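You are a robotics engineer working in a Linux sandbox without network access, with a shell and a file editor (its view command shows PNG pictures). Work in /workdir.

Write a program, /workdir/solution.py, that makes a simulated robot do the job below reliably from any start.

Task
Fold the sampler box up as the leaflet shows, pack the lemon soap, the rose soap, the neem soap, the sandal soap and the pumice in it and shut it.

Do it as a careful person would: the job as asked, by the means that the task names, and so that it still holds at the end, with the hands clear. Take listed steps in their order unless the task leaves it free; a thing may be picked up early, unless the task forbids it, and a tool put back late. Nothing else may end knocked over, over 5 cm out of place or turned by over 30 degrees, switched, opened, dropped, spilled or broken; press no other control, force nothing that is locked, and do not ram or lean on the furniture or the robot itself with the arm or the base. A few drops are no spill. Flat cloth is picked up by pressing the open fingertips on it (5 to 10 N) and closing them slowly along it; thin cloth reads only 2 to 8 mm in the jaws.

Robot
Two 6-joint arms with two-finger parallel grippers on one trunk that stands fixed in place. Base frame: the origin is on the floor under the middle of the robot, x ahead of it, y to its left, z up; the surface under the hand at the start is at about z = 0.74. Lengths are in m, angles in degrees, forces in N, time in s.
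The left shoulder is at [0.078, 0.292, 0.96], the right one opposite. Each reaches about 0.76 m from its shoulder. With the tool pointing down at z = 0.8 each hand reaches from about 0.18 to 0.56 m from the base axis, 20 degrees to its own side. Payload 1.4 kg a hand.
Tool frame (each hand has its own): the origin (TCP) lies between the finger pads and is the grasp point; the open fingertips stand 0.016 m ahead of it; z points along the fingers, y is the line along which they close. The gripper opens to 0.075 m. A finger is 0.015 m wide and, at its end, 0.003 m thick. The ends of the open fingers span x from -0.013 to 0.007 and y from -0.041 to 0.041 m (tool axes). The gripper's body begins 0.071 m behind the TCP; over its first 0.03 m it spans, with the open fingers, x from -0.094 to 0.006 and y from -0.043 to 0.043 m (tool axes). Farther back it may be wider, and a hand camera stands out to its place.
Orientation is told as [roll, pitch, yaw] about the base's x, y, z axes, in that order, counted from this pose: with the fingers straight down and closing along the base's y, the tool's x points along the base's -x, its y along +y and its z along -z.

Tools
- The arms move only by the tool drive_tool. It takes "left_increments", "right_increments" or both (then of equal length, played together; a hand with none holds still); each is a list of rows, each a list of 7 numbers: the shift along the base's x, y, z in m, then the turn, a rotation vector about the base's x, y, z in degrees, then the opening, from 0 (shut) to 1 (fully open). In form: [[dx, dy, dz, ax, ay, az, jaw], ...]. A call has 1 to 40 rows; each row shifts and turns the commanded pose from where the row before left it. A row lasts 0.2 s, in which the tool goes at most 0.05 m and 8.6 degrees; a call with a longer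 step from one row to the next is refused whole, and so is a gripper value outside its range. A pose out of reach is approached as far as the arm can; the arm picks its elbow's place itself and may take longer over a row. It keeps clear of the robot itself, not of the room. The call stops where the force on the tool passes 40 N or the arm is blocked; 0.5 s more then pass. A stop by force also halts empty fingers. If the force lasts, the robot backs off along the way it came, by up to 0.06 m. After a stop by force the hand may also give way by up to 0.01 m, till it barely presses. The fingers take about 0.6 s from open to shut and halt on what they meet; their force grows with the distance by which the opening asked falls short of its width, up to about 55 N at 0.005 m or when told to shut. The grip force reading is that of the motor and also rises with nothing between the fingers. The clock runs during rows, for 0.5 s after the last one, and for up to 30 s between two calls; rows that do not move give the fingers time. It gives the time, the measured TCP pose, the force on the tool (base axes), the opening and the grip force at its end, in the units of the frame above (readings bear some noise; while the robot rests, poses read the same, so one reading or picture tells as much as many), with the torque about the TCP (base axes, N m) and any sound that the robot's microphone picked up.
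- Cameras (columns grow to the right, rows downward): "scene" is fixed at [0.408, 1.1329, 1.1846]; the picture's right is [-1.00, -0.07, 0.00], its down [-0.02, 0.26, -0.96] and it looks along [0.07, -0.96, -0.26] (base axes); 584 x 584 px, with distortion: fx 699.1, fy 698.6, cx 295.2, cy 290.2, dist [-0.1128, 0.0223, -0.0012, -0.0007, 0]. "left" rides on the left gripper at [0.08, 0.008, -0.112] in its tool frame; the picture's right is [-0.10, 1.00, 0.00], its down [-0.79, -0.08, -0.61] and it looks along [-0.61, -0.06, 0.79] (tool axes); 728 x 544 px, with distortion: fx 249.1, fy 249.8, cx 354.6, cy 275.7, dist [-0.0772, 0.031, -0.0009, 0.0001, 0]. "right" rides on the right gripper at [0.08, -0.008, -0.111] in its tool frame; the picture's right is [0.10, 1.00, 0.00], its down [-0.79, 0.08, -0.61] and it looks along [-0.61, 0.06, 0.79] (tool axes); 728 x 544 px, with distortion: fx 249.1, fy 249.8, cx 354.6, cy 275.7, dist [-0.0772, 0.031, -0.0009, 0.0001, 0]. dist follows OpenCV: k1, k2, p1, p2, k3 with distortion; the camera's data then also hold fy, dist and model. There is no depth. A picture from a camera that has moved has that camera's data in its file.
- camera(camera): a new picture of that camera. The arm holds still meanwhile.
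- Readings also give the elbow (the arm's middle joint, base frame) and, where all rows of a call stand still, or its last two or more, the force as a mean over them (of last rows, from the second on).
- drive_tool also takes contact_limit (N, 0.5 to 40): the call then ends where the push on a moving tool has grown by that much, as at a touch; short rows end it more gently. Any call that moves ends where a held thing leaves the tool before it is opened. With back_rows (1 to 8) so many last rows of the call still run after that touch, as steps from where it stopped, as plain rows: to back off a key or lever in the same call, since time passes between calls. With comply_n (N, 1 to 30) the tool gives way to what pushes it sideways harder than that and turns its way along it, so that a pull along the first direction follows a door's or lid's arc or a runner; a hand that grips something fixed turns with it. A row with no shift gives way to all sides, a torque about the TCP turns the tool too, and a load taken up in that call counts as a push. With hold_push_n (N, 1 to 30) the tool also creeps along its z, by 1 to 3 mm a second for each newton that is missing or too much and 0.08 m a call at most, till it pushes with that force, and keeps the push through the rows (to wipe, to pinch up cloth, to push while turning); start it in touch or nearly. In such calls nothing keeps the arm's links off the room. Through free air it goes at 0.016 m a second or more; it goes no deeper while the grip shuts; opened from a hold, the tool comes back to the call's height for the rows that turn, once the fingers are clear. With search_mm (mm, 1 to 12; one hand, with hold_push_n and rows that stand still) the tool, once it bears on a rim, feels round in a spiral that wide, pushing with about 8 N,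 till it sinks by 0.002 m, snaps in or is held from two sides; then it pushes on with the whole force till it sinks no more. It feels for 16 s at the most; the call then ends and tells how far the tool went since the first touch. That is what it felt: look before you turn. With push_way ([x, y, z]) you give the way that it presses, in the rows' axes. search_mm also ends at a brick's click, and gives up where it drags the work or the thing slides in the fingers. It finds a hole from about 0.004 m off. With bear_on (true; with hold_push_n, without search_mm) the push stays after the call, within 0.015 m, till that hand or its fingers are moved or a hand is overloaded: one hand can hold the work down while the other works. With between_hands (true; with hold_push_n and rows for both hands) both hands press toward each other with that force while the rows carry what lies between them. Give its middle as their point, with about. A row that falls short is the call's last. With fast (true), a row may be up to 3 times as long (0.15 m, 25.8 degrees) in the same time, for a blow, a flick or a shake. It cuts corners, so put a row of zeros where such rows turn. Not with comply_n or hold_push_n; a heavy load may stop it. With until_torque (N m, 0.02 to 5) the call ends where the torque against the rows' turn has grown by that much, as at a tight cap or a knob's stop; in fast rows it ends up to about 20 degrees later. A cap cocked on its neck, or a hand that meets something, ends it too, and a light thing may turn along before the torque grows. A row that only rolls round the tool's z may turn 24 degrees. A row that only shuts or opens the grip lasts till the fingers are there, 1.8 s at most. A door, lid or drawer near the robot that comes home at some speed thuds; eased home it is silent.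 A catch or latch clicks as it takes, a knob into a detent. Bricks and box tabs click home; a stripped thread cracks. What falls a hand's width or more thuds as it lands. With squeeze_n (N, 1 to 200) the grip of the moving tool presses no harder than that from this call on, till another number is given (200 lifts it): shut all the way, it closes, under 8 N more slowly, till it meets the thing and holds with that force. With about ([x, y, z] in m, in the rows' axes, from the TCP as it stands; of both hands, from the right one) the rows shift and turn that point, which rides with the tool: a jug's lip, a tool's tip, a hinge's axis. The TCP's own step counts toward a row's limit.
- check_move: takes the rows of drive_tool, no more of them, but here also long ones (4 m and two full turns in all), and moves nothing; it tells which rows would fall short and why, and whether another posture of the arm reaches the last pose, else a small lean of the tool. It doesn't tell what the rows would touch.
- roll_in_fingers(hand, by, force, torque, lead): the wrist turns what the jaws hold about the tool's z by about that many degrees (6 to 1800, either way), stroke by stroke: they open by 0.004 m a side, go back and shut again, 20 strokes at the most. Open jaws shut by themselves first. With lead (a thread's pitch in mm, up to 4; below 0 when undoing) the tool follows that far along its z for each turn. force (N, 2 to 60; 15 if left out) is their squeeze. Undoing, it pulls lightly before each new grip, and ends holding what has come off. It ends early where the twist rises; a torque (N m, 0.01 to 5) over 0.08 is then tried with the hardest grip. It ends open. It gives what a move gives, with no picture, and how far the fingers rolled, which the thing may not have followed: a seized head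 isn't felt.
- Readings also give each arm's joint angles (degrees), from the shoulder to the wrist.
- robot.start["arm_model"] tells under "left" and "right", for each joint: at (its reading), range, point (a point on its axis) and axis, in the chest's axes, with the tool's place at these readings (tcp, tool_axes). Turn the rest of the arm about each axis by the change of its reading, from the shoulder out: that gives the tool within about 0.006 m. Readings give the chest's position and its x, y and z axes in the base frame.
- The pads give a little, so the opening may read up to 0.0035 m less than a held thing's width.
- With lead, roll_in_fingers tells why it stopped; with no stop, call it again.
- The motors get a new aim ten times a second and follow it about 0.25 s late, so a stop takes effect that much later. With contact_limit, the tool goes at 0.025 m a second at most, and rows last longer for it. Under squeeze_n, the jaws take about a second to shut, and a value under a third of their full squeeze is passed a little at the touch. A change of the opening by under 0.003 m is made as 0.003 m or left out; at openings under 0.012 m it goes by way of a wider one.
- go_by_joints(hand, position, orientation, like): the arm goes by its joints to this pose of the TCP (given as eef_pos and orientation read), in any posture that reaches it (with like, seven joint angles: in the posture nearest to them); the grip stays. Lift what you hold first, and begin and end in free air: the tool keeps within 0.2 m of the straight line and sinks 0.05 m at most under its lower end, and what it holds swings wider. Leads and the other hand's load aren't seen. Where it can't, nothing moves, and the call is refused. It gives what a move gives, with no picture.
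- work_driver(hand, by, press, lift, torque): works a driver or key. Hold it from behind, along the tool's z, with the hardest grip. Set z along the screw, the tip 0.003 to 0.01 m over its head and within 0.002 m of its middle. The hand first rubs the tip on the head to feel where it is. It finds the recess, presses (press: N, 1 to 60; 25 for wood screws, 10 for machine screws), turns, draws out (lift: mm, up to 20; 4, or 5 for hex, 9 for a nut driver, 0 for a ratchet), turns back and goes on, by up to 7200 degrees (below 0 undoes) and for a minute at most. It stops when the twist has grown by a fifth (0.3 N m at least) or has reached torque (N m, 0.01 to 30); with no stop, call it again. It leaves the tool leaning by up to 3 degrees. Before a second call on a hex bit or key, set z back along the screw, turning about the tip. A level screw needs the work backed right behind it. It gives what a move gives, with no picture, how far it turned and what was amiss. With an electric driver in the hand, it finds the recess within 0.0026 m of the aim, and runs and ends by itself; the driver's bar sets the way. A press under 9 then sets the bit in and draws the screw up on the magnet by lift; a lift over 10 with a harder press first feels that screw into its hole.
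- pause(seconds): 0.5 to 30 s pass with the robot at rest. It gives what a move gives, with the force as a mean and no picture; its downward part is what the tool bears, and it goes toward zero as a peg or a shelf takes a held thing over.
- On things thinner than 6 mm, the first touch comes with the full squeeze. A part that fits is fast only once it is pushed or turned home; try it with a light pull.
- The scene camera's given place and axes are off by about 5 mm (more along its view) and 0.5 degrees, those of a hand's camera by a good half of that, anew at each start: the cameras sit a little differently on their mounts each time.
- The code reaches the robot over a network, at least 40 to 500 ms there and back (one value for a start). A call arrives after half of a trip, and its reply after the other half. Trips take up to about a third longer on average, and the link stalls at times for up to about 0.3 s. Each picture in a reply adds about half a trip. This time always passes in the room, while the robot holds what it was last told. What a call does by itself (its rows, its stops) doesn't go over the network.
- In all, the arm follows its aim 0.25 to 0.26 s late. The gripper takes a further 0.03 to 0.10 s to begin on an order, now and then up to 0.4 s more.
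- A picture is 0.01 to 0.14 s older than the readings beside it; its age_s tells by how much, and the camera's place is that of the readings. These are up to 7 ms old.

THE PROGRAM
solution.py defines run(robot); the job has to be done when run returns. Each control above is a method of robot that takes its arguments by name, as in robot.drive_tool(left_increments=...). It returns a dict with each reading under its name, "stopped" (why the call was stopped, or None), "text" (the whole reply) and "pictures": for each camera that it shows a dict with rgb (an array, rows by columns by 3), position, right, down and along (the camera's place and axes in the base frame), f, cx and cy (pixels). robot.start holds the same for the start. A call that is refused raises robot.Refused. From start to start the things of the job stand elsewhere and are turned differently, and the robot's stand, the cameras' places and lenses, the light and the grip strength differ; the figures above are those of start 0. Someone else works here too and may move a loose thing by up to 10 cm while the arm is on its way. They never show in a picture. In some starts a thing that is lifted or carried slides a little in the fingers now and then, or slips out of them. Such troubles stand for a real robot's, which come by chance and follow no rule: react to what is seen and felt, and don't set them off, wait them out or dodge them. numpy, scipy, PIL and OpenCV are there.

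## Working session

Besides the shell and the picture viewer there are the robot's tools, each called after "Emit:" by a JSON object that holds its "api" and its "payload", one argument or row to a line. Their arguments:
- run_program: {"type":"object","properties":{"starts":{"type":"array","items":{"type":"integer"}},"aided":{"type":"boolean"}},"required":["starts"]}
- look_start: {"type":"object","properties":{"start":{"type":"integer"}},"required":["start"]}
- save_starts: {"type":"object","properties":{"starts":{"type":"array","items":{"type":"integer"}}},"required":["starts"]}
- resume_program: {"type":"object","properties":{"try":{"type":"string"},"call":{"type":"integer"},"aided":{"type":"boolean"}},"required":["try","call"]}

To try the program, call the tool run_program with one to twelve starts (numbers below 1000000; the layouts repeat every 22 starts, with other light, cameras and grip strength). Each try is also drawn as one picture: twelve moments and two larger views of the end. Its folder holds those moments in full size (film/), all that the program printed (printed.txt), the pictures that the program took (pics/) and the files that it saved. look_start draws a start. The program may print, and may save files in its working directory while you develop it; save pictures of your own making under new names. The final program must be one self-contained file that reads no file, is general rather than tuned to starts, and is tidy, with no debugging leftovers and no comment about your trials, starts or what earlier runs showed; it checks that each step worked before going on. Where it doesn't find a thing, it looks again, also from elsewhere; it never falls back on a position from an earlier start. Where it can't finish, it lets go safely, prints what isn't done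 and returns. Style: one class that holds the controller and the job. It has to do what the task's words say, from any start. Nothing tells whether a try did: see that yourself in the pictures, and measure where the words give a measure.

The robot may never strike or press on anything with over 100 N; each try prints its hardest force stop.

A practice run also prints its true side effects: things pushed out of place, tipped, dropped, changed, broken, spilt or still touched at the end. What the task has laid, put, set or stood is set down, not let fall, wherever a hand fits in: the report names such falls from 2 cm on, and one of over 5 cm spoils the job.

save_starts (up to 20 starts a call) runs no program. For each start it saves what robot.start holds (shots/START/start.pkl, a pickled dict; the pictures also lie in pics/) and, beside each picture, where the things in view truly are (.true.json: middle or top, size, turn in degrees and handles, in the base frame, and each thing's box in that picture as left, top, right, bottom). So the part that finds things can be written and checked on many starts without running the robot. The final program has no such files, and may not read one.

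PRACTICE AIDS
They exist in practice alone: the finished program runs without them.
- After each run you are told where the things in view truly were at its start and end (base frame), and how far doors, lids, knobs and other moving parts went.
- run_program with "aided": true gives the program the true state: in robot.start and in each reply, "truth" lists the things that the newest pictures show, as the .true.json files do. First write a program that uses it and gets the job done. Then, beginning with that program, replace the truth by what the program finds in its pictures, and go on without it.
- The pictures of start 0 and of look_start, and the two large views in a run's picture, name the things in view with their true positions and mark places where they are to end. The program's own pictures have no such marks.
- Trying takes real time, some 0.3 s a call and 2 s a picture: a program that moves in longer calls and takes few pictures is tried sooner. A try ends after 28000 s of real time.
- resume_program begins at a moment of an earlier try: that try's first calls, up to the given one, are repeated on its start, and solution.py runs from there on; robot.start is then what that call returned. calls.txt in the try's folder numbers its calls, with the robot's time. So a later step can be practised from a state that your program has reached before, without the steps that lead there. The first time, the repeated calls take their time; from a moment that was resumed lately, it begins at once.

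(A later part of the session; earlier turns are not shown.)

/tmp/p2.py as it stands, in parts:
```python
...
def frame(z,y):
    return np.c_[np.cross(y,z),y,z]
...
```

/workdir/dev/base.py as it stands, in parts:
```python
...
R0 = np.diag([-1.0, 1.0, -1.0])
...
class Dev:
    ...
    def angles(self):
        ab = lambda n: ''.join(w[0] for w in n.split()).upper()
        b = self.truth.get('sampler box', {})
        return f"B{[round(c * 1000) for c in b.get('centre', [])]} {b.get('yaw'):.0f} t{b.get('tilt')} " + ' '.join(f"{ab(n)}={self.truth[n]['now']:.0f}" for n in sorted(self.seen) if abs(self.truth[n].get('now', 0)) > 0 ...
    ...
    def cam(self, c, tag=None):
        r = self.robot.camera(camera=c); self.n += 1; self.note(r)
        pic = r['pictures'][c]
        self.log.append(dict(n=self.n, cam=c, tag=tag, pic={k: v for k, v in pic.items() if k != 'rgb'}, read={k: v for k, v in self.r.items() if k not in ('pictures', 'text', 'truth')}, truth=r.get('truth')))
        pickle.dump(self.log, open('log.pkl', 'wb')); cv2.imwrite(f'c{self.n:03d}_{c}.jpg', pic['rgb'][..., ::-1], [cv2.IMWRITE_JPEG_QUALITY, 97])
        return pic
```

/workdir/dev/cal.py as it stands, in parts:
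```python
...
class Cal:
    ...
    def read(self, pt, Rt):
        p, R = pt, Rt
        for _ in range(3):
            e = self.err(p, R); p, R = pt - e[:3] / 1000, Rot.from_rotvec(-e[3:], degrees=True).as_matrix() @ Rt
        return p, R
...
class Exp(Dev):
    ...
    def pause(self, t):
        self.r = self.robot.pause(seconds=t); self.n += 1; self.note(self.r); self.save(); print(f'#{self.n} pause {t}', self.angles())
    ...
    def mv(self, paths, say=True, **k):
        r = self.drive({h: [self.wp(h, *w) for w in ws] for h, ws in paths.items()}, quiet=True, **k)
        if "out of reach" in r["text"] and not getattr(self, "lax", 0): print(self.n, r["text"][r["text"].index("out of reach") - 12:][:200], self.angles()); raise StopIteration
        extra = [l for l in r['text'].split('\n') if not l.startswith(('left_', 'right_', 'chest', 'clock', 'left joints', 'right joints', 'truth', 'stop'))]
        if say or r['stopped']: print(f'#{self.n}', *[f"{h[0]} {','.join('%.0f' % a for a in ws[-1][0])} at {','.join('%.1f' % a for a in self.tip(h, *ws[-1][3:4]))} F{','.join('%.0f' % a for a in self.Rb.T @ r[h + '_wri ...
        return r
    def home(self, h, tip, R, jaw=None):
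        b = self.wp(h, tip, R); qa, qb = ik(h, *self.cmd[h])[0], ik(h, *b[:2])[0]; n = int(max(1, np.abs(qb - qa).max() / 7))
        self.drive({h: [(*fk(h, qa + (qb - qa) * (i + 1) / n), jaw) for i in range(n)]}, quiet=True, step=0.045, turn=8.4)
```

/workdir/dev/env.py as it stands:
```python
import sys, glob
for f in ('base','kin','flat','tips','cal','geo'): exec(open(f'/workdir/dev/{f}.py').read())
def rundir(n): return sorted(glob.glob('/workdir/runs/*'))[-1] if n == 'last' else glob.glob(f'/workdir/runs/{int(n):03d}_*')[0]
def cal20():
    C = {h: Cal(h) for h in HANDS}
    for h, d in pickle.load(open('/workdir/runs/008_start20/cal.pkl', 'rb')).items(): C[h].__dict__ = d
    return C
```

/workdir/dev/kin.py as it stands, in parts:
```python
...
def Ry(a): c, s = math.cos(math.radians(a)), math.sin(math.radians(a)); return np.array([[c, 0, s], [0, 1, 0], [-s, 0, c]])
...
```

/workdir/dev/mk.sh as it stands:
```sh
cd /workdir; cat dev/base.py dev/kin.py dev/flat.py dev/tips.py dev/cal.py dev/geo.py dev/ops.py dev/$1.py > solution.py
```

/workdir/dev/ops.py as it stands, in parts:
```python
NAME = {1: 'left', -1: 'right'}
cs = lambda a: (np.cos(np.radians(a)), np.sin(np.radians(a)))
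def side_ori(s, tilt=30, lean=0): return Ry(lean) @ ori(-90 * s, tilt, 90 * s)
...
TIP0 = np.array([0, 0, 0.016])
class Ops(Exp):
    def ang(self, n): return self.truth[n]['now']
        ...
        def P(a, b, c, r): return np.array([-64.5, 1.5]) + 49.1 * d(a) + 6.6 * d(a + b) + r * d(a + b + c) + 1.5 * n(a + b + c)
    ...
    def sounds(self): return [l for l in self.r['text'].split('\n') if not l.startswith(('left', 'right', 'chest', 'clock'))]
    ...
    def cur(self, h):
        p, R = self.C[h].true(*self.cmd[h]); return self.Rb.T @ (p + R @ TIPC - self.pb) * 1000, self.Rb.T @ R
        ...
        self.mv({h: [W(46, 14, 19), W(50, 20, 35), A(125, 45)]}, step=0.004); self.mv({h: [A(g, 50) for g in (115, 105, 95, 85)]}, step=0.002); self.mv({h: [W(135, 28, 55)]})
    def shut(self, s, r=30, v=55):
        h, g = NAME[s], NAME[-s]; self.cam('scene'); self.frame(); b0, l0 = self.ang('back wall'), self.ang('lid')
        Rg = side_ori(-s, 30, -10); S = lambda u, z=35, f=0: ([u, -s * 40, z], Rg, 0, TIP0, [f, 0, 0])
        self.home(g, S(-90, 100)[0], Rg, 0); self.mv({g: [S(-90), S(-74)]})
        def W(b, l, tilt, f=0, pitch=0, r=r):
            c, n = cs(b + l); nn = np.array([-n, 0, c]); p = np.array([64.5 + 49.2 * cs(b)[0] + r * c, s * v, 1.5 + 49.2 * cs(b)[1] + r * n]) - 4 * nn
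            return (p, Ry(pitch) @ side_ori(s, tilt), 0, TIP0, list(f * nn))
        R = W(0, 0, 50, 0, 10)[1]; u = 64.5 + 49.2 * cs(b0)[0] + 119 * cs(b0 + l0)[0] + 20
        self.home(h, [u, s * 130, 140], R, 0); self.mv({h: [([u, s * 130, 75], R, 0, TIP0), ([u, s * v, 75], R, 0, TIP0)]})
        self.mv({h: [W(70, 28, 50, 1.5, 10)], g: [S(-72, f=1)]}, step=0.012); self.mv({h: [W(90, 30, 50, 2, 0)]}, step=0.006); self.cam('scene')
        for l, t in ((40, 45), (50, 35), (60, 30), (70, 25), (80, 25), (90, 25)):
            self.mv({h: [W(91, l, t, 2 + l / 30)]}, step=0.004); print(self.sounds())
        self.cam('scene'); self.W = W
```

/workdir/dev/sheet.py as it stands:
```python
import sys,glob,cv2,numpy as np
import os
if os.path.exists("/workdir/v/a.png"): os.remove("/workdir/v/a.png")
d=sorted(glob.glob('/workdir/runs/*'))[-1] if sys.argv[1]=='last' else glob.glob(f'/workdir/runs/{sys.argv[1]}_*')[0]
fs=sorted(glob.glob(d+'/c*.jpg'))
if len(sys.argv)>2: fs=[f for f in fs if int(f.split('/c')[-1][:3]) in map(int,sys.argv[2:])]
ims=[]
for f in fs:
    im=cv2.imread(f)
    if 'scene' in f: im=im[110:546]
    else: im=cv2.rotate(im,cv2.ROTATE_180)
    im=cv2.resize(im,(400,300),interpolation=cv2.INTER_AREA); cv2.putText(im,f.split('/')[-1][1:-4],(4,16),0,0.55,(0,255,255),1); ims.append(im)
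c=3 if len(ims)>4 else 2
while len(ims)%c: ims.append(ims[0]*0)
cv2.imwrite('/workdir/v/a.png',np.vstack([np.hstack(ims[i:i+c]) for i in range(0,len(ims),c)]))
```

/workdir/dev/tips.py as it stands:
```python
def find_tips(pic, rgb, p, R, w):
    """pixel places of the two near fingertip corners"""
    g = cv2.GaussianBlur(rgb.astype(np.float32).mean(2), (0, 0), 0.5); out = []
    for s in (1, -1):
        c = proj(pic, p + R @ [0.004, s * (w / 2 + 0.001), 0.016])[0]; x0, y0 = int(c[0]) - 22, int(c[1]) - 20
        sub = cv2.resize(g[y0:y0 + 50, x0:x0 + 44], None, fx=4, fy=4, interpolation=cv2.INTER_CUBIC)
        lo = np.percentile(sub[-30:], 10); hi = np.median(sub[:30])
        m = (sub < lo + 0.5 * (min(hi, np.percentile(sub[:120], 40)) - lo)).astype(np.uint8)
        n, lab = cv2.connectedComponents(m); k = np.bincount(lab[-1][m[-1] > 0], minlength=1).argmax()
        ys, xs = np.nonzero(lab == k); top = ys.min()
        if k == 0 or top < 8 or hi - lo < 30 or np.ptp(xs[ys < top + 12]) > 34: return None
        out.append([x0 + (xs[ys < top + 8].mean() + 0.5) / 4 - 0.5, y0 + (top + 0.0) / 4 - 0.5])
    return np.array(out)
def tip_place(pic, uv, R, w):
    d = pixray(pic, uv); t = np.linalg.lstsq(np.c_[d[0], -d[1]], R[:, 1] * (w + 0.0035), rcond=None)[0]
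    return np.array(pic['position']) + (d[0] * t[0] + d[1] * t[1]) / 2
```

View /workdir/v/a.png

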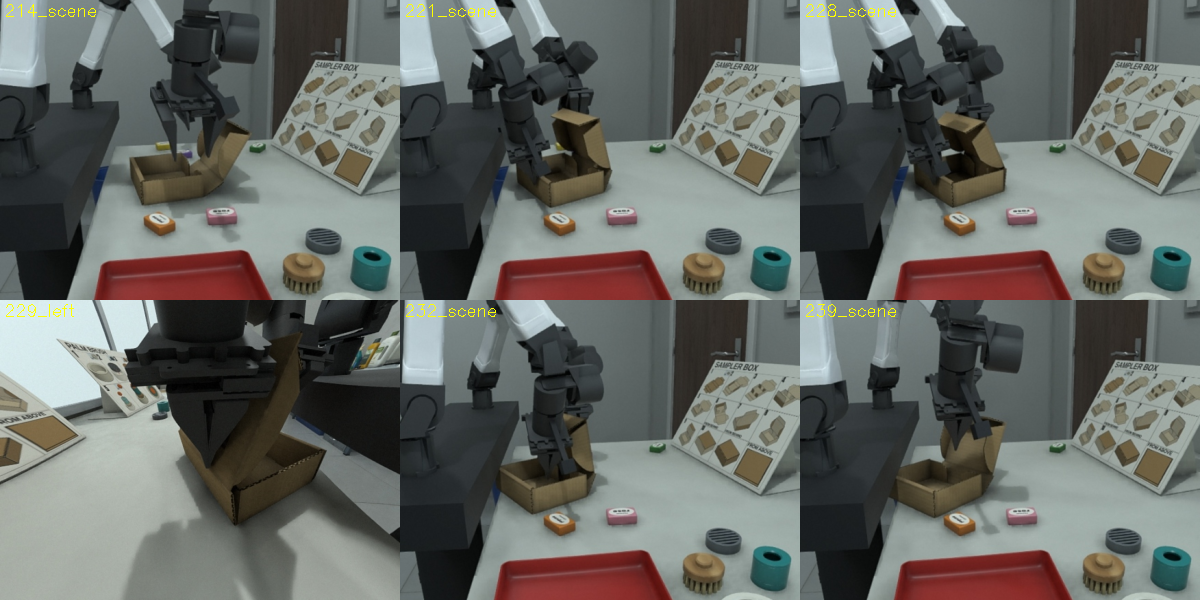

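```bash
cd /workdir; python3 - <<'E'
s=open('dev/ops.py').read()
i=s.index("    def shut(self")
s=s[:i]+'''    def shut(self, s, r=30):
        h, g = NAME[s], NAME[-s]; self.cam('scene'); self.frame(); b0, l0 = self.ang('back wall'), self.ang('lid')
        Rg = side_ori(-s, 45, -10); S = lambda u, z=30, f=0, v=12: ([u, -s * v, z], Rg, 0, TIP0, [f, 0, 0])
        self.home(g, S(-90, 100)[0], Rg, 0); self.mv({g: [S(-90), S(-74)]}); off = np.array([0.004, 0, 0.016])
        def W(b, l, f=0, pitch=0, r=r, ft=0):
            c, n = cs(b + l); nn = np.array([-n, 0, c]); p = np.array([64.5 + 49.2 * cs(b)[0] + r * c, 0, 1.5 + 49.2 * cs(b)[1] + r * n]) - 1.5 * nn
            return (p, Ry(pitch) @ R0, 0.9, off, list(f * nn + ft * np.array([c, 0, n])))
        R = W(0, 0, 0, 5)[1]; u = 64.5 + 49.2 * cs(b0)[0] + 119 * cs(b0 + l0)[0] + 12
        self.home(h, [u, 0, 170], R, 0.9); self.mv({h: [([u, 0, 75], R, 0.9, off)]})
        self.mv({h: [W(70, 28, 1.5, 5)], g: [S(-72, f=1)]}, step=0.012); self.mv({h: [W(90, 30, 2, 5)]}, step=0.006); self.cam(h)
        for l in (40, 50, 60, 70, 80, 90):
            self.mv({h: [W(91, l, 2 + l / 30, 5, ft=0.7)]}, step=0.004); print(self.sounds())
            if l in (50, 70): self.cam(h)
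        self.cam('scene'); self.W = W
'''
open('dev/ops.py','w').write(s)
E
cat > dev/e27.py <<'E'
def run(robot):
    D = Ops(robot, (43, 212)); D.terse = 1; D.frame(); D.lax = 1
    D.home('right', [0, -200, 130], side_ori(-1, 20)); D.shut(1); D.cam('left')
    D.mv({'right': [([-90, -12, 35], side_ori(-1, 45, -10), 0, TIP0), ([-70, -130, 110], side_ori(-1, 45, -10), 0, TIP0)]})
    D.mv({'left': [D.W(91, 90, 20, 5)]}, step=0.003); print(D.sounds()); D.cam('left'); D.pause(5)
    p, R2 = D.cur('left'); D.mv({'left': [D.W(91, 90, 5, 5), D.W(91, 80, 0, 5), D.W(91, 60, 0, 5)]}, step=0.002); D.cam('left'); D.mv({'left': [(p + [40, 0, 80], R2, 0.9)]})
    D.pause(5); D.cam('scene'); print(D.angles())
E
sh dev/mk.sh e27
```

```text
(no output)
```

Emit:
{"api": "resume_program", "payload": {
  "try": "043_start20",
  "call": 212,
  "aided": true
}}

```text
start 20: the program ran to its end; ended at 486 s after 28 calls; force stops 0; side effects: none; picture: runs/046_start20/film.png
truly, at the start (base frame, m): sampler box middle [0.349, -0.086, 0.741], turned -91.0 degrees; lemon soap middle [0.315, 0.197, 0.749], turned 10.0 degrees; sampler box inside top [0.35, -0.086, 0.743], turned -91.0 degrees; rose soap middle [0.394, -0.285, 0.749], turned 177.0 degrees; neem soap middle [0.589, 0.128, 0.749], turned 51.0 degrees; sandal soap middle [0.283, -0.295, 0.749], turned -59.0 degrees; pumice middle [0.36, 0.101, 0.749], turned -167.0 degrees; sampler box right side middle [0.347, -0.192, 0.741], turned to -0.0 degrees (shut 90.0, open 0.0); sampler box left front ear middle [0.26, 0.022, 0.741], turned to -0.0 degrees (shut 90.0, open 0.0); sampler box left side middle [0.35, 0.021, 0.741], turned to -0.0 degrees (shut 90.0, open 0.0); sampler box right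 front ear middle [0.257, -0.19, 0.741], turned to -0.0 degrees (shut 90.0, open 0.0); sampler box right back ear middle [0.436, -0.193, 0.741], turned to 0.0 degrees (shut 90.0, open 0.0); sampler box front wall middle [0.259, -0.084, 0.741], turned to -0.0 degrees (shut 90.0, open 0.0); sampler box back wall middle [0.438, -0.087, 0.741], turned to -0.0 degrees (shut 90.0, open 0.0); sampler box wall top middle [0.232, -0.084, 0.741], turned to -0.0 degrees (shut 90.0, open 0.0); sampler box inner wall middle [0.204, -0.083, 0.741], turned to 0.0 degrees (shut 90.0, open 0.0)
truly, at the end (base frame, m): sampler box middle [0.31, -0.117, 0.742], turned -89.0 degrees; lemon soap middle [0.315, 0.197, 0.749], turned 10.0 degrees; sampler box inside top [0.311, -0.117, 0.743], turned -89.0 degrees; rose soap middle [0.394, -0.285, 0.749], turned 177.0 degrees; neem soap middle [0.589, 0.128, 0.749], turned 51.0 degrees; sandal soap middle [0.283, -0.295, 0.749], turned -59.0 degrees; pumice middle [0.36, 0.101, 0.749], turned -167.0 degrees; sampler box left back ear middle [0.371, -0.061, 0.766], turned to 87.8 degrees (shut 90.0, open 0.0); sampler box back wall middle [0.396, -0.115, 0.753], turned to 26.9 degrees (shut 90.0, open 0.0); sampler box right back ear middle [0.372, -0.169, 0.766], turned to 90.0 degrees (shut 90.0, open 0.0); sampler box left side middle [0.308, -0.035, 0.766], turned to 90.5 degrees (shut 90.0, open 0.0); sampler box wall top middle [0.248, -0.118, 0.791], turned to 80.5 degrees (shut 90.0, open 0.0); sampler box right side middle [0.312, -0.198, 0.766], turned to 90.2 degrees (shut 90.0, open 0.0); sampler box lid middle [0.455, -0.113, 0.81], turned to 24.3 degrees (shut 90.0, open 0.0); sampler box left lid wing middle [0.442, -0.041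, 0.823], turned to 103.5 degrees (shut 90.0, open 0.0); sampler box inner wall middle [0.252, -0.118, 0.767], turned to 98.5 degrees (shut 90.0, open 0.0)
truly, parts that move: sampler box right side turns from 90 (shut) to 0 (open) degrees: -0 at the start, -0 to 90.2 on the way, 90.2 at the end; sampler box left front ear turns from 90 (shut) to 0 (open) degrees: -0 at the start, -0 to -0 on the way, -0 at the end; sampler box left side turns from 90 (shut) to 0 (open) degrees: -0 at the start, -0 to 90.5 on the way, 90.5 at the end; sampler box right front ear turns from 90 (shut) to 0 (open) degrees: -0 at the start, -0 to 89.6 on the way, 89.6 at the end; sampler box right back ear turns from 90 (shut) to 0 (open) degrees: 0 at the start, 0 to 90 on the way, 90 at the end; sampler box front wall turns from 90 (shut) to 0 (open) degrees: -0 at the start, -0 to 89.5 on the way, 89.5 at the end; sampler box back wall turns from 90 (shut) to 0 (open) degrees: -0 at the start, -0 to 31.4 on the way, 26.9 at the end; sampler box wall top turns from 90 (shut) to 0 (open) degrees: -0 at the start, -0 to 80.5 on the way, 80.5 at the end
```

```bash
cd /workdir; cat $(ls -d runs/* | tail -1)/log.txt; python3 dev/sheet.py last
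```

```text
#216 r -74,-12,30 at -73.4,-12.7,29.3 F-1,1,0   B[302, -109, 741] -80 t0 LLW=104 L=26
   REACH left [np.float64(183.30674439273434), 0, 170] [38. 70. 14. 95. 84. 44.]
   REACH left [np.float64(183.30674439273434), 0, 75] [38. 79. 14. 86. 84. 43.]
#218 l 183,0,75 at 126.9,53.2,131.5 F1,-0,-1  left hand out of reach, approached as far as the arm can: row 1 (row 1: joint 4 at its end (1 is at the shoulder); short by 0.03 m and 0.0 degrees) B[308, -117, 742] -89 t0 LLW=104 L=25 LF=93
   REACH left [78.6376  0.     77.6497] [46. 78. 14. 87. 83. 52.]
#219 l 79,0,78 at 113.7,39.0,119.0 F-2,2,-1 r -72,-12,30 at -71.8,-11.9,29.8 F-1,-0,0  left hand out of reach, approached as far as the arm can: row 3 (row 3: joint 4 at its end (1 is at the shoulder); short by 0.012 m and 1.0 degrees) B[309, -117, 741] -89 t0 LLW=104 L=25 LF=93
   REACH left [50.799   0.     77.4308] [49. 77. 14. 87. 83. 54.]
#220 l 51,0,77 at 48.3,-3.3,74.5 F-1,3,-0   B[310, -117, 742] -89 t0 BW=27 L=24
   REACH left [45.0916  0.     74.3179] [49. 72. 26. 82. 82. 55.]
#222 l 45,0,74 at 32.1,1.6,71.6 F2,-2,-0   B[310, -117, 742] -89 t0 BW=27
[]
#223 l 41,0,71 at 21.7,13.8,69.9 F1,-1,-0   B[310, -117, 742] -89 t0 BW=27
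[]
#225 l 38,0,67 at 18.1,17.7,66.4 F-1,2,-0   B[310, -117, 742] -89 t0 BW=27
[]
#226 l 36,0,62 at 15.7,20.6,61.7 F2,-2,1   B[310, -117, 742] -89 t0 BW=27
[]
#228 l 34,0,57 at 15.5,21.2,55.9 F1,-2,0   B[310, -117, 742] -89 t0 BW=27
[]
#229 l 34,0,52 at 19.5,20.0,50.3 F-1,1,-0   B[310, -117, 741] -89 t0 BW=27
[]
   REACH right [-70, -130, 110] [ -13.   -1.  140.   58.   47. -125.]
#232 r -70,-130,110 at -71.5,-108.4,96.0 F-1,2,-0  right hand out of reach, approached as far as the arm can: row 6 (row 6: joint 6 at its end (1 is at the shoulder); short by 0.025 m and 0.0 degrees) B[310, -117, 741] -89 t0 BW=27 LLW=104
#233 l 34,0,52 at 29.3,28.5,35.3 F-1,-1,1   B[310, -117, 741] -89 t0 BW=27 LLW=104
[]
#235 pause 5 B[310, -117, 741] -89 t0 BW=27 LLW=104
#236 l 38,0,67 at 22.1,18.2,67.2 F0,-1,0   B[310, -117, 742] -89 t0 BW=27 LLW=104
   REACH left [ 91.9371  11.1443 112.031 ] [46. 74. 14. 92. 88. 51.]
#238 l 92,11,112 at 52.8,1.7,78.9 F-1,2,0  left hand out of reach, approached as far as the arm can: row 2 (row 2: joint 4 at its end (1 is at the shoulder); short by 0.023 m and 2.0 degrees) B[310, -117, 742] -89 t0 BW=27 LLW=104 L=24
#239 pause 5 B[310, -117, 742] -89 t0 BW=27 LLW=104 L=24
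B[310, -117, 742] -89 t0 BW=27 LLW=104 L=24
```

View /workdir/v/a.png

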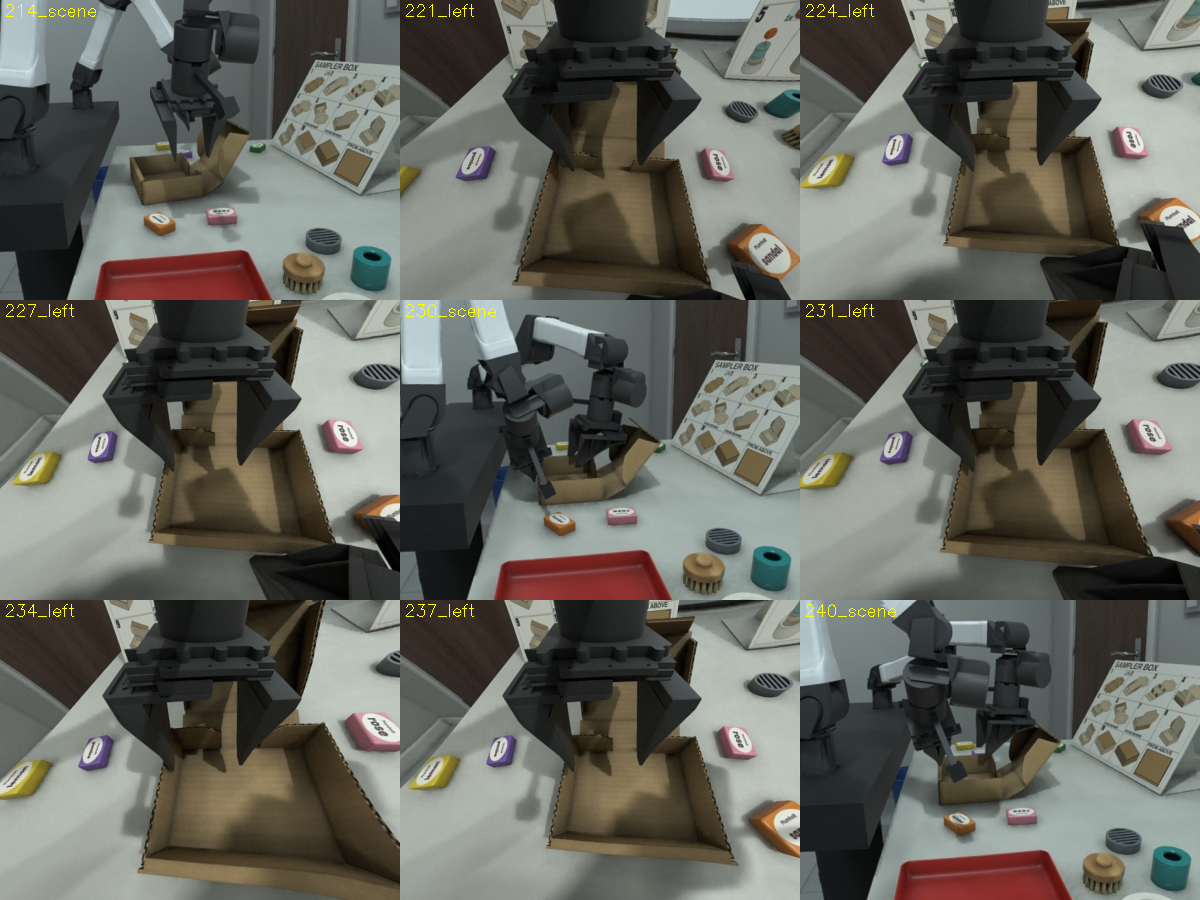

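```bash
cd /workdir; cat > dev/dry.py <<'E'
"""dry run of solution.py from a stored state: perfect arms, frozen truth"""
import sys, os, glob, pickle, runpy, numpy as np
from scipy.spatial.transform import Rotation as Rot
os.makedirs('/tmp/dry', exist_ok=True); os.chdir('/tmp/dry'); M = runpy.run_path('/workdir/solution.py')
st = pickle.loads(pickle.load(open(glob.glob(f'/workdir/runs/{int(sys.argv[1]):03d}_*')[0] + '/states.pkl', 'rb'))[int(sys.argv[2])])
class Fake:
    def __init__(s):
        s.start = dict(st[3]); s.start['text'] = ''; s.start['stopped'] = None; s.P = {h: list(v) for h, v in st[0].items()}
    def out(s):
        r = dict(s.start)
        for h, (p, R) in s.P.items(): r[h + '_eef_pos'] = p; r[h + '_orientation'] = M['R2rpy'](R)
        return r
    def drive_tool(s, **k):
        for h in s.P:
            for row in k.get(h + '_increments', []): s.P[h] = [s.P[h][0] + row[:3], Rot.from_rotvec(row[3:6], degrees=True).as_matrix() @ s.P[h][1]]
        return s.out()
    def pause(s, seconds): return s.out()
    def camera(s, camera): return {'pictures': {camera: {'rgb': np.zeros((8, 8, 3), np.uint8)}}}
o = sys.stdout; M['run'](Fake()); sys.stdout.flush(); sys.stdout = o
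print(''.join(l for l in open('log.txt') if 'REACH' in l) or 'reach ok')
E
sed -i "s/D.home('right', \[0, -200, 130\], side_ori(-1, 20)); D.shut(1); D.cam('left')/D.home('left', [-60, 170, 130], side_ori(1, 30)); D.home('right', [0, -170, 200], R0); D.shut(-1); D.cam('right')/; s/D.mv({'right': \[(\[-90, -12, 35\], side_ori(-1, 45, -10), 0, TIP0), (\[-70, -130, 110\], side_ori(-1, 45, -10), 0, TIP0)\]})/D.mv({'left': [([-90, 12, 35], side_ori(1, 45, -10), 0, TIP0), ([-70, 130, 110], side_ori(1, 45, -10), 0, TIP0)]})/" dev/e27.py; sed -i "5,\$s/'left'/'right'/g; s/90, 20, 5)/90, 20, 0)/" dev/e27.py; sed -i 's/R = W(0, 0, 0, 5)\[1\]/R = W(0, 0, 0, 0)[1]/; s/self.home(h, \[u, 0, 170\], R, 0.9)/self.home(h, [u - 20, 0, 165], Ry(-12) @ R, 0.9); self.mv({h: [([u + 6, 0, 135], Ry(-8) @ R, 0.9, off)]})/' dev/ops.py; cat dev/e27.py; sh dev/mk.sh e27; python3 dev/dry.py 43 212
```

```text
def run(robot):
    D = Ops(robot, (43, 212)); D.terse = 1; D.frame(); D.lax = 1
    D.home('left', [-60, 170, 130], side_ori(1, 30)); D.home('right', [0, -170, 200], R0); D.shut(-1); D.cam('right')
    D.mv({'left': [([-90, 12, 35], side_ori(1, 45, -10), 0, TIP0), ([-70, 130, 110], side_ori(1, 45, -10), 0, TIP0)]})
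    D.mv({'right': [D.W(91, 90, 20, 0)]}, step=0.003); print(D.sounds()); D.cam('right'); D.pause(5)
    p, R2 = D.cur('right'); D.mv({'right': [D.W(91, 90, 5, 5), D.W(91, 80, 0, 5), D.W(91, 60, 0, 5)]}, step=0.002); D.cam('right'); D.mv({'right': [(p + [40, 0, 80], R2, 0.9)]})
    D.pause(5); D.cam('scene'); print(D.angles())
   REACH right [np.float64(189.30674439273434), 0, 135] [27. 70. 14. 92. 93. 14.]
   REACH right [np.float64(183.30674439273434), 0, 75] [26. 78. 14. 92. 90. 14.]
```

```bash
cd /workdir; python3 - <<'E'
s=open('dev/ops.py').read()
s=s.replace("self.home(h, [u - 20, 0, 165], Ry(-12) @ R, 0.9); self.mv({h: [([u + 6, 0, 135], Ry(-8) @ R, 0.9, off)]}); self.mv({h: [([u, 0, 75], R, 0.9, off)]})",
"self.home(h, [u - 20, 0, 170], Ry(-22) @ R, 0.9); self.mv({h: [([u + 2, 0, 140], Ry(-20) @ R, 0.9, off), ([u + 20, 0, 80], Ry(-20) @ R, 0.9, off)]}); self.mv({h: [([130, 0, 77], R, 0.9, off)]}, step=0.012)")
open('dev/ops.py','w').write(s)
E
sh dev/mk.sh e27; python3 dev/dry.py 43 212
```

```text
reach ok
```

Emit:
{"api": "resume_program", "payload": {
  "try": "043_start20",
  "call": 212,
  "aided": true
}}

```text
start 20: the program ran to its end; ended at 486 s after 30 calls; force stops 0; side effects: none; picture: runs/047_start20/film.png
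truly, at the start (base frame, m): sampler box middle [0.349, -0.086, 0.741], turned -91.0 degrees; lemon soap middle [0.315, 0.197, 0.749], turned 10.0 degrees; sampler box inside top [0.35, -0.086, 0.743], turned -91.0 degrees; rose soap middle [0.394, -0.285, 0.749], turned 177.0 degrees; neem soap middle [0.589, 0.128, 0.749], turned 51.0 degrees; sandal soap middle [0.283, -0.295, 0.749], turned -59.0 degrees; pumice middle [0.36, 0.101, 0.749], turned -167.0 degrees; sampler box right side middle [0.347, -0.192, 0.741], turned to -0.0 degrees (shut 90.0, open 0.0); sampler box left front ear middle [0.26, 0.022, 0.741], turned to -0.0 degrees (shut 90.0, open 0.0); sampler box left side middle [0.35, 0.021, 0.741], turned to -0.0 degrees (shut 90.0, open 0.0); sampler box right front ear middle [0.257, -0.19, 0.741], turned to -0.0 degrees (shut 90.0, open 0.0); sampler box right back ear middle [0.436, -0.193, 0.741], turned to 0.0 degrees (shut 90.0, open 0.0); sampler box front wall middle [0.259, -0.084, 0.741], turned to -0.0 degrees (shut 90.0, open 0.0); sampler box back wall middle [0.438, -0.087, 0.741], turned to -0.0 degrees (shut 90.0, open 0.0); sampler box wall top middle [0.232, -0.084, 0.741], turned to -0.0 degrees (shut 90.0, open 0.0); sampler box inner wall middle [0.204, -0.083, 0.741], turned to 0.0 degrees (shut 90.0, open 0.0)
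truly, at the end (base frame, m): sampler box middle [0.169, -0.132, 0.741], turned -80.0 degrees; lemon soap middle [0.315, 0.197, 0.749], turned 10.0 degrees; rose soap middle [0.394, -0.285, 0.749], turned 177.0 degrees; neem soap middle [0.589, 0.128, 0.749], turned 51.0 degrees; sandal soap middle [0.283, -0.295, 0.749], turned -59.0 degrees; pumice middle [0.36, 0.101, 0.749], turned -167.0 degrees; sampler box left back ear middle [0.221, -0.069, 0.766], turned to 87.8 degrees (shut 90.0, open 0.0); sampler box lid flap middle [0.32, -0.106, 0.877], turned to 92.8 degrees (shut 90.0, open 0.0); sampler box back wall middle [0.253, -0.117, 0.754], turned to 31.5 degrees (shut 90.0, open 0.0); sampler box left side middle [0.155, -0.052, 0.766], turned to 90.5 degrees (shut 90.0, open 0.0); sampler box left lid wing middle [0.28, -0.039, 0.829], turned to 103.5 degrees (shut 90.0, open 0.0); sampler box right back ear middle [0.239, -0.175, 0.766], turned to 90.0 degrees (shut 90.0, open 0.0); sampler box lid middle [0.306, -0.108, 0.817], turned to 25.7 degrees (shut 90.0, open 0.0); sampler box wall top middle [0.108, -0.143, 0.791], turned to 80.5 degrees (shut 90.0, open 0.0); sampler box inner wall middle [0.112, -0.143, 0.767], turned to 98.5 degrees (shut 90.0, open 0.0); sampler box front wall middle [0.105, -0.144, 0.766], turned to 89.5 degrees (shut 90.0, open 0.0)
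truly, parts that move: sampler box right side turns from 90 (shut) to 0 (open) degrees: -0 at the start, -0 to 90.2 on the way, 90.2 at the end; sampler box left front ear turns from 90 (shut) to 0 (open) degrees: -0 at the start, -0 to -0 on the way, -0 at the end; sampler box left side turns from 90 (shut) to 0 (open) degrees: -0 at the start, -0 to 90.5 on the way, 90.5 at the end; sampler box right front ear turns from 90 (shut) to 0 (open) degrees: -0 at the start, -0 to 89.6 on the way, 89.6 at the end; sampler box right back ear turns from 90 (shut) to 0 (open) degrees: 0 at the start, 0 to 90 on the way, 90 at the end; sampler box front wall turns from 90 (shut) to 0 (open) degrees: -0 at the start, -0 to 89.5 on the way, 89.5 at the end; sampler box back wall turns from 90 (shut) to 0 (open) degrees: -0 at the start, -0 to 33 on the way, 31.5 at the end; sampler box wall top turns from 90 (shut) to 0 (open) degrees: -0 at the start, -0 to 80.5 on the way, 80.5 at the end
```

```bash
cd /workdir; cat $(ls -d runs/* | tail -1)/log.txt; python3 dev/sheet.py last
```

```text
#217 l -74,12,30 at -90.2,12.2,68.8 F1,1,2  left hand out of reach, approached as far as the arm can: row 2 (row 2: the arm would meet the robot's body; short by 0.013 m and 0.0 degrees) B[302, -109, 741] -80 t0 BW=31 RLW=103
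#219 r 203,0,80 at 203.9,-0.7,80.7 F-4,-1,1   B[302, -109, 741] -80 t0 BW=31 LLW=104 L=26 LF=93 RLW=103
#220 r 130,0,77 at 130.3,-0.3,77.2 F-1,-1,-0   B[264, -117, 741] -80 t0 BW=32 LLW=104 L=27 LF=93 RLW=103
#221 r 79,0,78 at 118.3,-0.2,76.2 F-1,0,-1 l -72,12,30 at -90.2,12.1,68.7 F1,1,2  left hand out of reach, approached as far as the arm can: row 1 (row 1: the arm would meet the robot's body; short by 0.009 m and 0.0 degrees) B[254, -119, 741] -80 t0 BW=33 LLW=104 L=27 LF=93 RLW=103
#222 r 51,0,77 at 46.3,-1.0,78.4 F1,0,-0   B[187, -129, 741] -80 t0 BW=33 LLW=104 L=27 LF=93 RLW=103
#224 r 45,0,74 at 37.2,-1.0,75.2 F1,0,-1   B[179, -131, 741] -80 t0 BW=33 LLW=104 L=27 LF=93 RLW=103
[]
#225 r 41,0,71 at 33.4,-1.1,71.2 F1,-0,1   B[175, -132, 741] -80 t0 BW=33 LLW=104 L=27 LF=93 RLW=103
[]
#227 r 38,0,67 at 32.8,-1.4,66.2 F1,1,-1   B[174, -132, 741] -80 t0 BW=33 LLW=104 L=26 LF=93 RLW=103
[]
#228 r 36,0,62 at 31.5,0.0,60.9 F-2,-1,1   B[171, -132, 741] -80 t0 BW=32 LLW=104 L=26 LF=93 RLW=103
[]
#230 r 34,0,57 at 33.0,0.6,55.9 F0,-1,0   B[171, -132, 741] -80 t0 BW=32 LLW=104 L=26 LF=93 RLW=103
[]
#231 r 34,0,52 at 34.6,0.6,50.7 F-0,-0,-1   B[171, -132, 741] -80 t0 BW=32 LLW=104 L=26 LF=93 RLW=103
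[]
#234 l -70,130,110 at -90.1,12.1,68.6 F0,1,3  left hand out of reach, approached as far as the arm can: row 1 (row 1: the arm would meet the robot's body; short by 0.017 m and 0.0 degrees) B[171, -132, 741] -80 t0 BW=32 LLW=104 L=26 LF=93 RLW=103
#235 r 34,0,52 at 43.0,1.8,42.2 F-0,1,0   B[169, -132, 741] -80 t0 BW=32 LLW=104 L=26 LF=93 RLW=103
[]
#237 pause 5 B[169, -132, 742] -80 t0 BW=32 LLW=104 L=26 LF=93 RLW=103
#238 r 38,0,67 at 37.1,0.0,65.5 F0,-0,-2   B[169, -132, 741] -80 t0 BW=32 LLW=104 L=26 LF=93 RLW=103
#240 r 90,1,122 at 90.5,0.9,121.1 F-2,-1,-0   B[169, -132, 741] -80 t0 BW=32 LLW=104 L=26 LF=93
#241 pause 5 B[169, -132, 741] -80 t0 BW=32 LLW=104 L=26 LF=93
B[169, -132, 741] -80 t0 BW=32 LLW=104 L=26 LF=93
```

View /workdir/v/a.png

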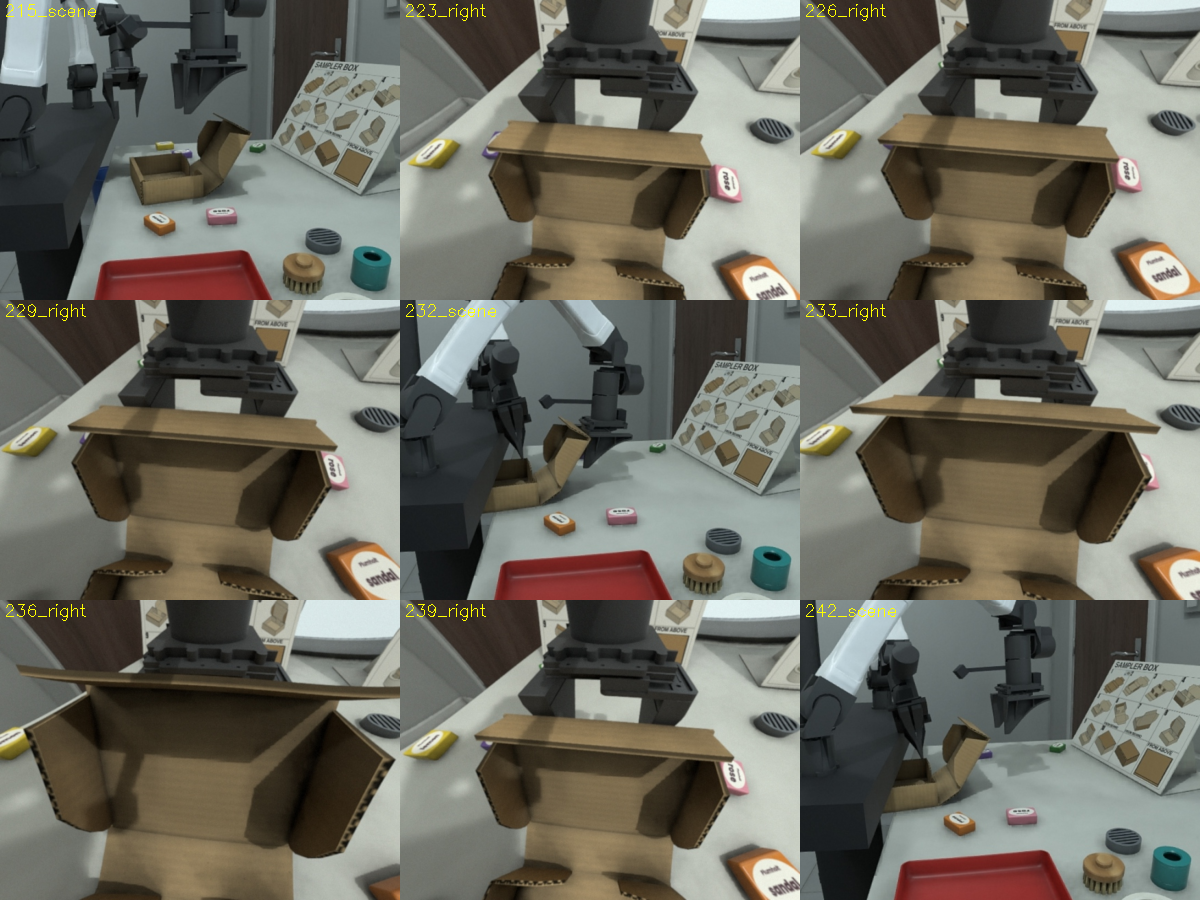

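```bash
cd /workdir; cat dev/geo.py dev/plan.py dev/flat.py dev/tips.py
```

```text
def ring(c, a, r, lo, hi, n=10):
    a = np.array(a, float); u = np.cross(a, [0.3, 0.5, 0.81]); u /= np.linalg.norm(u); v = np.cross(a, u); t = np.arange(n) * 2 * np.pi / n
    return np.vstack([np.array(c) + a * s + r * (np.cos(t)[:, None] * u + np.sin(t)[:, None] * v) for s in (lo, hi)])
def cuboid(x, y, z): return np.array([[a, b, c] for a in x for b in y for c in z], float)
FINGER = [(16, -8, 4, 2.5), (-8, -28, 5, 6.5), (-28, -46, 6, 15), (-40, -58, 6, 20), (-56, -94, 6, 24)]
def gripper_parts(w):
    P = {}
    for s in (1, -1):
        for i in range(4): P[f'finger{s}_{i}'] = np.array([[x, s * (w / 2 + y), z] for z, a, b, t in FINGER[i:i + 2] for x in (a, b) for y in (0, t)], float)
        P[f'base{s}'] = cuboid((-94, 6), (s * w / 2, s * (w / 2 + 24)), (-56, -72))
    P['body'] = cuboid((-96, 8), (-43, 43), (-62, -92)); P['motor'] = ring((-44, 0, 0), (0, 0, 1), 30, -92, -195)
    P['boom'] = np.vstack([cuboid((-15,), (-10, 10), (-112, -124)), cuboid((75,), (-10, 10), (-112, -124))]); P['cam'] = cuboid((72, 102), (-18, 18), (-103, -133))
    return P
def arm_parts(h, p, R, w):
    q = ik(h, p, R)[0]; _, _, (sh, el, wr, w5), (R1, R2, R3, R4, R5) = fk(h, q, True)
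    P = {k: p + v @ R.T / 1000 for k, v in gripper_parts(w).items()}
    P['j5'] = w5 + ring((0, 0, 0), (1, 0, 0), 31, -100, 30) @ R4.T / 1000
    P['link4'] = wr + cuboid((-35, 35), (-35, 35), (-30, 60)) @ R4.T / 1000
    P['fore'] = el + cuboid((-88, -32), (-30, 30), (30, 245)) @ R3.T / 1000
    return P
def draw_parts(im, pic, P, col=(0, 255, 255), k=1):
    for v in P.values():
        if ((v - pic['position']) @ pic['along']).min() < 0.01: continue
        cv2.polylines(im, [(cv2.convexHull((proj(pic, v) * k).astype(np.float32)) * 16).astype(np.int32)], True, col, 1, cv2.LINE_AA, 4)
def gap(A, B):
    from scipy.optimize import nnls
    c = A.mean(0); M = np.zeros((5, len(A) + len(B))); M[:3] = np.c_[(A - c).T, -(B - c).T]; M[3, :len(A)] = 100; M[4, len(A):] = 100
    x, _ = nnls(M, np.array([0, 0, 0, 100, 100.]), maxiter=2000); return np.linalg.norm(M[:3] @ x)
def gaps(P, Q, lim=0.03):
    out = []
    for a, A in P.items():
        for b, B in Q.items():
            if (A.min(0) - B.max(0)).max() > lim or (B.min(0) - A.max(0)).max() > lim: continue
            g = gap(A, B)
            if g < lim: out.append((round(g * 1000, 1), a, b))
    return sorted(out)
exec(open('/workdir/dev/env.py').read()); exec(open('/workdir/dev/ops.py').read())
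BEAM = {'beam': cuboid((-0.2, 0.155), (-0.5, 0.5), (0.772, 0.853))}
def world(box, tip, R, off=TIPC):
    Rb = Rz(box[2]); Rw = Rb @ R; return np.array([box[0], box[1], 0.74]) + Rb @ np.array(tip) / 1000 - Rw @ off, Rw
def check(box, L=None, Rr=None):
    out = []; P = {}
    for h, w in (('left', L), ('right', Rr)):
        if w is None: continue
        p, R = world(box, w[0], w[1], *w[3:4]); q, m = ik(h, p, R); P[h] = arm_parts(h, p, R, (w[2] or 0) * 75); g = gaps(P[h], BEAM, 0.06)
        out.append(f"{h[0]} m{m:.0f} beam{g[0][0] if g else 60:.0f} low{min(v[:, 2].min() for k, v in P[h].items() if 'finger' not in k) * 1000 - 740:.0f}")
    if len(P) == 2: g = gaps(P['left'], P['right'], 0.08); out.append(f'gap {g[0][0]:.0f} {g[0][1]}/{g[0][2]}' if g else 'gap 80')
    return ' '.join(out)
from scipy.optimize import least_squares
# half outline (mm), front to back, v>0
HALF = np.array([[-166,0],[-166,28],[-169,29],[-169,62],[-166,63],[-166,76.5],[-120.2,79.3],[-113.6,79.3],[-113.6,83],[-62,83],[-62,85.5],[-119.5,85.5],[-119.5,119],[-100,129],[-61,129],[-61,130.5],[61,130.5],[61,128],[97.5,128],[117,118],[117,85.5],[62,85.5],[62,82],[114,82],[114,77],[119,77],[122,87],[129,96],[139,104],[151,111],[164,117.3],[210,117.3],[225,77],[232.9,77],[232.9,71.5],[273,60],[273,0]],float)
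def outline(H): return np.vstack([H[1:-1], (H[1:-1]*[1,-1])[::-1]])/1000
def chroma(rgb):
    f=cv2.GaussianBlur(rgb.astype(np.float32),(0,0),0.6)
    return (f[...,0]-f[...,2])/(f.sum(2)+30), f.mean(2)
def campose(pic,x):
    q=dict(pic); R=Rot.from_rotvec(x[3:]).as_matrix()
    for k in ('right','down','along'): q[k]=R@np.array(pic[k])
    q['position']=np.array(pic['position'])+x[:3]; return q
def samples(H,step=0.003):
    O=outline(H); out=[]
    for i in range(len(O)):
        a,b=O[i],O[(i+1)%len(O)]; L=np.linalg.norm(b-a)
        if L<0.008: continue
        t=(b-a)/L; n=np.array([-t[1],t[0]])
        for s in np.linspace(0.002,L-0.002,max(2,int(L/step))):
            p=a+t*s
            if 0.080<abs(p[1])<0.0865 and abs(p[0])<0.1165 and abs(t[0])>0.9: continue
            out.append([*p,*t,*n,i])
    return np.array(out)
def measure(pic,C,I,S,Rb,pb,rng):
    P=np.c_[S[:,:2],np.zeros(len(S))]@Rb.T+pb; T=np.c_[S[:,2:4],np.zeros(len(S))]@Rb.T; N=np.c_[S[:,4:6],np.zeros(len(S))]@Rb.T
    face=((pic['position']-P)*N).sum(1)>0
    P[:,2]=np.where(face,0.740,0.743)
    d=P-pic['position']; ok=(d@pic['along'])/np.linalg.norm(d,axis=1)>0.45
    uv=proj(pic,P); t=proj(pic,P+T*1e-4)-uv; t/=np.linalg.norm(t,axis=1)[:,None]; n=np.c_[-t[:,1],t[:,0]]
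    n*=np.sign(((proj(pic,P+N*1e-4)-uv)*n).sum(1))[:,None]
    s=np.arange(-rng-3,rng+3.01,0.5); X=(uv[:,None]+s[None,:,None]*n[:,None]).astype(np.float32)
    c=cv2.remap(C,X[...,0],X[...,1],cv2.INTER_LINEAR,borderValue=np.nan); i=cv2.remap(I,X[...,0],X[...,1],cv2.INTER_LINEAR,borderValue=np.nan)
    g=c[:,:-4]-c[:,4:]; g=np.nan_to_num(g); g[:,:4]=0; g[:,-4:]=0; k=g.argmax(1); r=np.arange(len(S))
    w=np.clip(g-0.5*g.max(1)[:,None],0,None)*(abs(np.arange(g.shape[1])[None]-k[:,None])<=4); off=(w*s[2:-2]).sum(1)/(w.sum(1)+1e-9)
    ok&=(g[r,k]>0.04)&(i[r,np.clip(k+8,0,len(s)-1)]>60)&np.isfinite(c).all(1)
    return P[ok],n[ok],(uv+off[:,None]*n)[ok],ok,face
def fitcam(pic,rgb,H,Rb,pb,x=None):
    C,I=chroma(rgb); S=samples(H); x=np.zeros(6) if x is None else x
    for rng in (30,20,12,7,4,3):
        P,n,m,ok,face=measure(campose(pic,x),C,I,S,Rb,pb,rng)
        f=lambda x: np.r_[((proj(campose(pic,x),P)-m)*n).sum(1),x[:3]/0.02,x[3:]/0.1]
        res=least_squares(f,x,loss='cauchy',f_scale=max(0.5,rng/8),x_scale=[1e-3]*3+[5e-3]*3); x=res.x
    return x,res.fun[:-6],S[ok],face[ok],P,n,m
def find_tips(pic, rgb, p, R, w):
    """pixel places of the two near fingertip corners"""
    g = cv2.GaussianBlur(rgb.astype(np.float32).mean(2), (0, 0), 0.5); out = []
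    for s in (1, -1):
        c = proj(pic, p + R @ [0.004, s * (w / 2 + 0.001), 0.016])[0]; x0, y0 = int(c[0]) - 22, int(c[1]) - 20
        sub = cv2.resize(g[y0:y0 + 50, x0:x0 + 44], None, fx=4, fy=4, interpolation=cv2.INTER_CUBIC)
        lo = np.percentile(sub[-30:], 10); hi = np.median(sub[:30])
        m = (sub < lo + 0.5 * (min(hi, np.percentile(sub[:120], 40)) - lo)).astype(np.uint8)
        n, lab = cv2.connectedComponents(m); k = np.bincount(lab[-1][m[-1] > 0], minlength=1).argmax()
        ys, xs = np.nonzero(lab == k); top = ys.min()
        if k == 0 or top < 8 or hi - lo < 30 or np.ptp(xs[ys < top + 12]) > 34: return None
        out.append([x0 + (xs[ys < top + 8].mean() + 0.5) / 4 - 0.5, y0 + (top + 0.0) / 4 - 0.5])
    return np.array(out)
def tip_place(pic, uv, R, w):
    d = pixray(pic, uv); t = np.linalg.lstsq(np.c_[d[0], -d[1]], R[:, 1] * (w + 0.0035), rcond=None)[0]
    return np.array(pic['position']) + (d[0] * t[0] + d[1] * t[1]) / 2
```

```bash
cd /workdir; python3 - <<'E'
s=open('dev/dry.py').read()
s=s.replace("        return s.out()\n    def pause","""        P = {h: M['arm_parts'](h, *s.P[h], 10) for h in s.P}; B = {'beam': M['cuboid']((-0.2, 0.155), (-0.5, 0.5), (0.772, 0.853))}
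        for g in (M['gaps'](P['left'], P['right'], 0.012), M['gaps'](P['left'], B, 0.012), M['gaps'](P['right'], B, 0.012)):
            if g: print('REACH gap', g[0], {h: np.round(s.P[h][0], 3) for h in s.P})
        return s.out()
    def pause""")
open('dev/dry.py','w').write(s)
E
python3 dev/dry.py 43 212 | head -3; sed -i 's/Rg = side_ori(-s, 45, -10)/Rg = side_ori(-s, 25, 5)/' dev/ops.py; sed -i 's/side_ori(1, 45, -10)/side_ori(1, 25, 5)/g; s/D.lax = 1/D.lax = 0/' dev/e27.py; sh dev/mk.sh e27;echo; python3 dev/dry.py 43 212
```

```text
REACH gap (np.float64(7.6), 'cam', 'beam') {'left': array([ 0.194, -0.119,  0.869]), 'right': array([ 0.329, -0.277,  0.958])}
REACH gap (np.float64(0.0), 'body', 'beam') {'left': array([ 0.21 , -0.118,  0.801]), 'right': array([ 0.329, -0.277,  0.958])}
REACH gap (np.float64(0.0), 'body', 'beam') {'left': array([ 0.21 , -0.118,  0.801]), 'right': array([ 0.459, -0.087,  0.92 ])}

REACH gap (np.float64(3.1), 'j5', 'cam') {'left': array([ 0.221, -0.125,  0.798]), 'right': array([ 0.354, -0.105,  0.836])}
REACH gap (np.float64(0.0), 'j5', 'cam') {'left': array([ 0.221, -0.125,  0.798]), 'right': array([ 0.345, -0.107,  0.833])}
REACH gap (np.float64(0.0), 'j5', 'cam') {'left': array([ 0.221, -0.125,  0.798]), 'right': array([ 0.342, -0.107,  0.829])}
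REACH gap (np.float64(0.0), 'j5', 'cam') {'left': array([ 0.221, -0.125,  0.798]), 'right': array([ 0.34 , -0.108,  0.824])}
REACH gap (np.float64(0.0), 'j5', 'cam') {'left': array([ 0.221, -0.125,  0.798]), 'right': array([ 0.34 , -0.107,  0.819])}
REACH gap (np.float64(0.0), 'j5', 'cam') {'left': array([ 0.221, -0.125,  0.798]), 'right': array([ 0.34 , -0.107,  0.813])}
REACH gap (np.float64(0.0), 'motor', 'cam') {'left': array([ 0.221, -0.125,  0.798]), 'right': array([ 0.343, -0.106,  0.807])}
```

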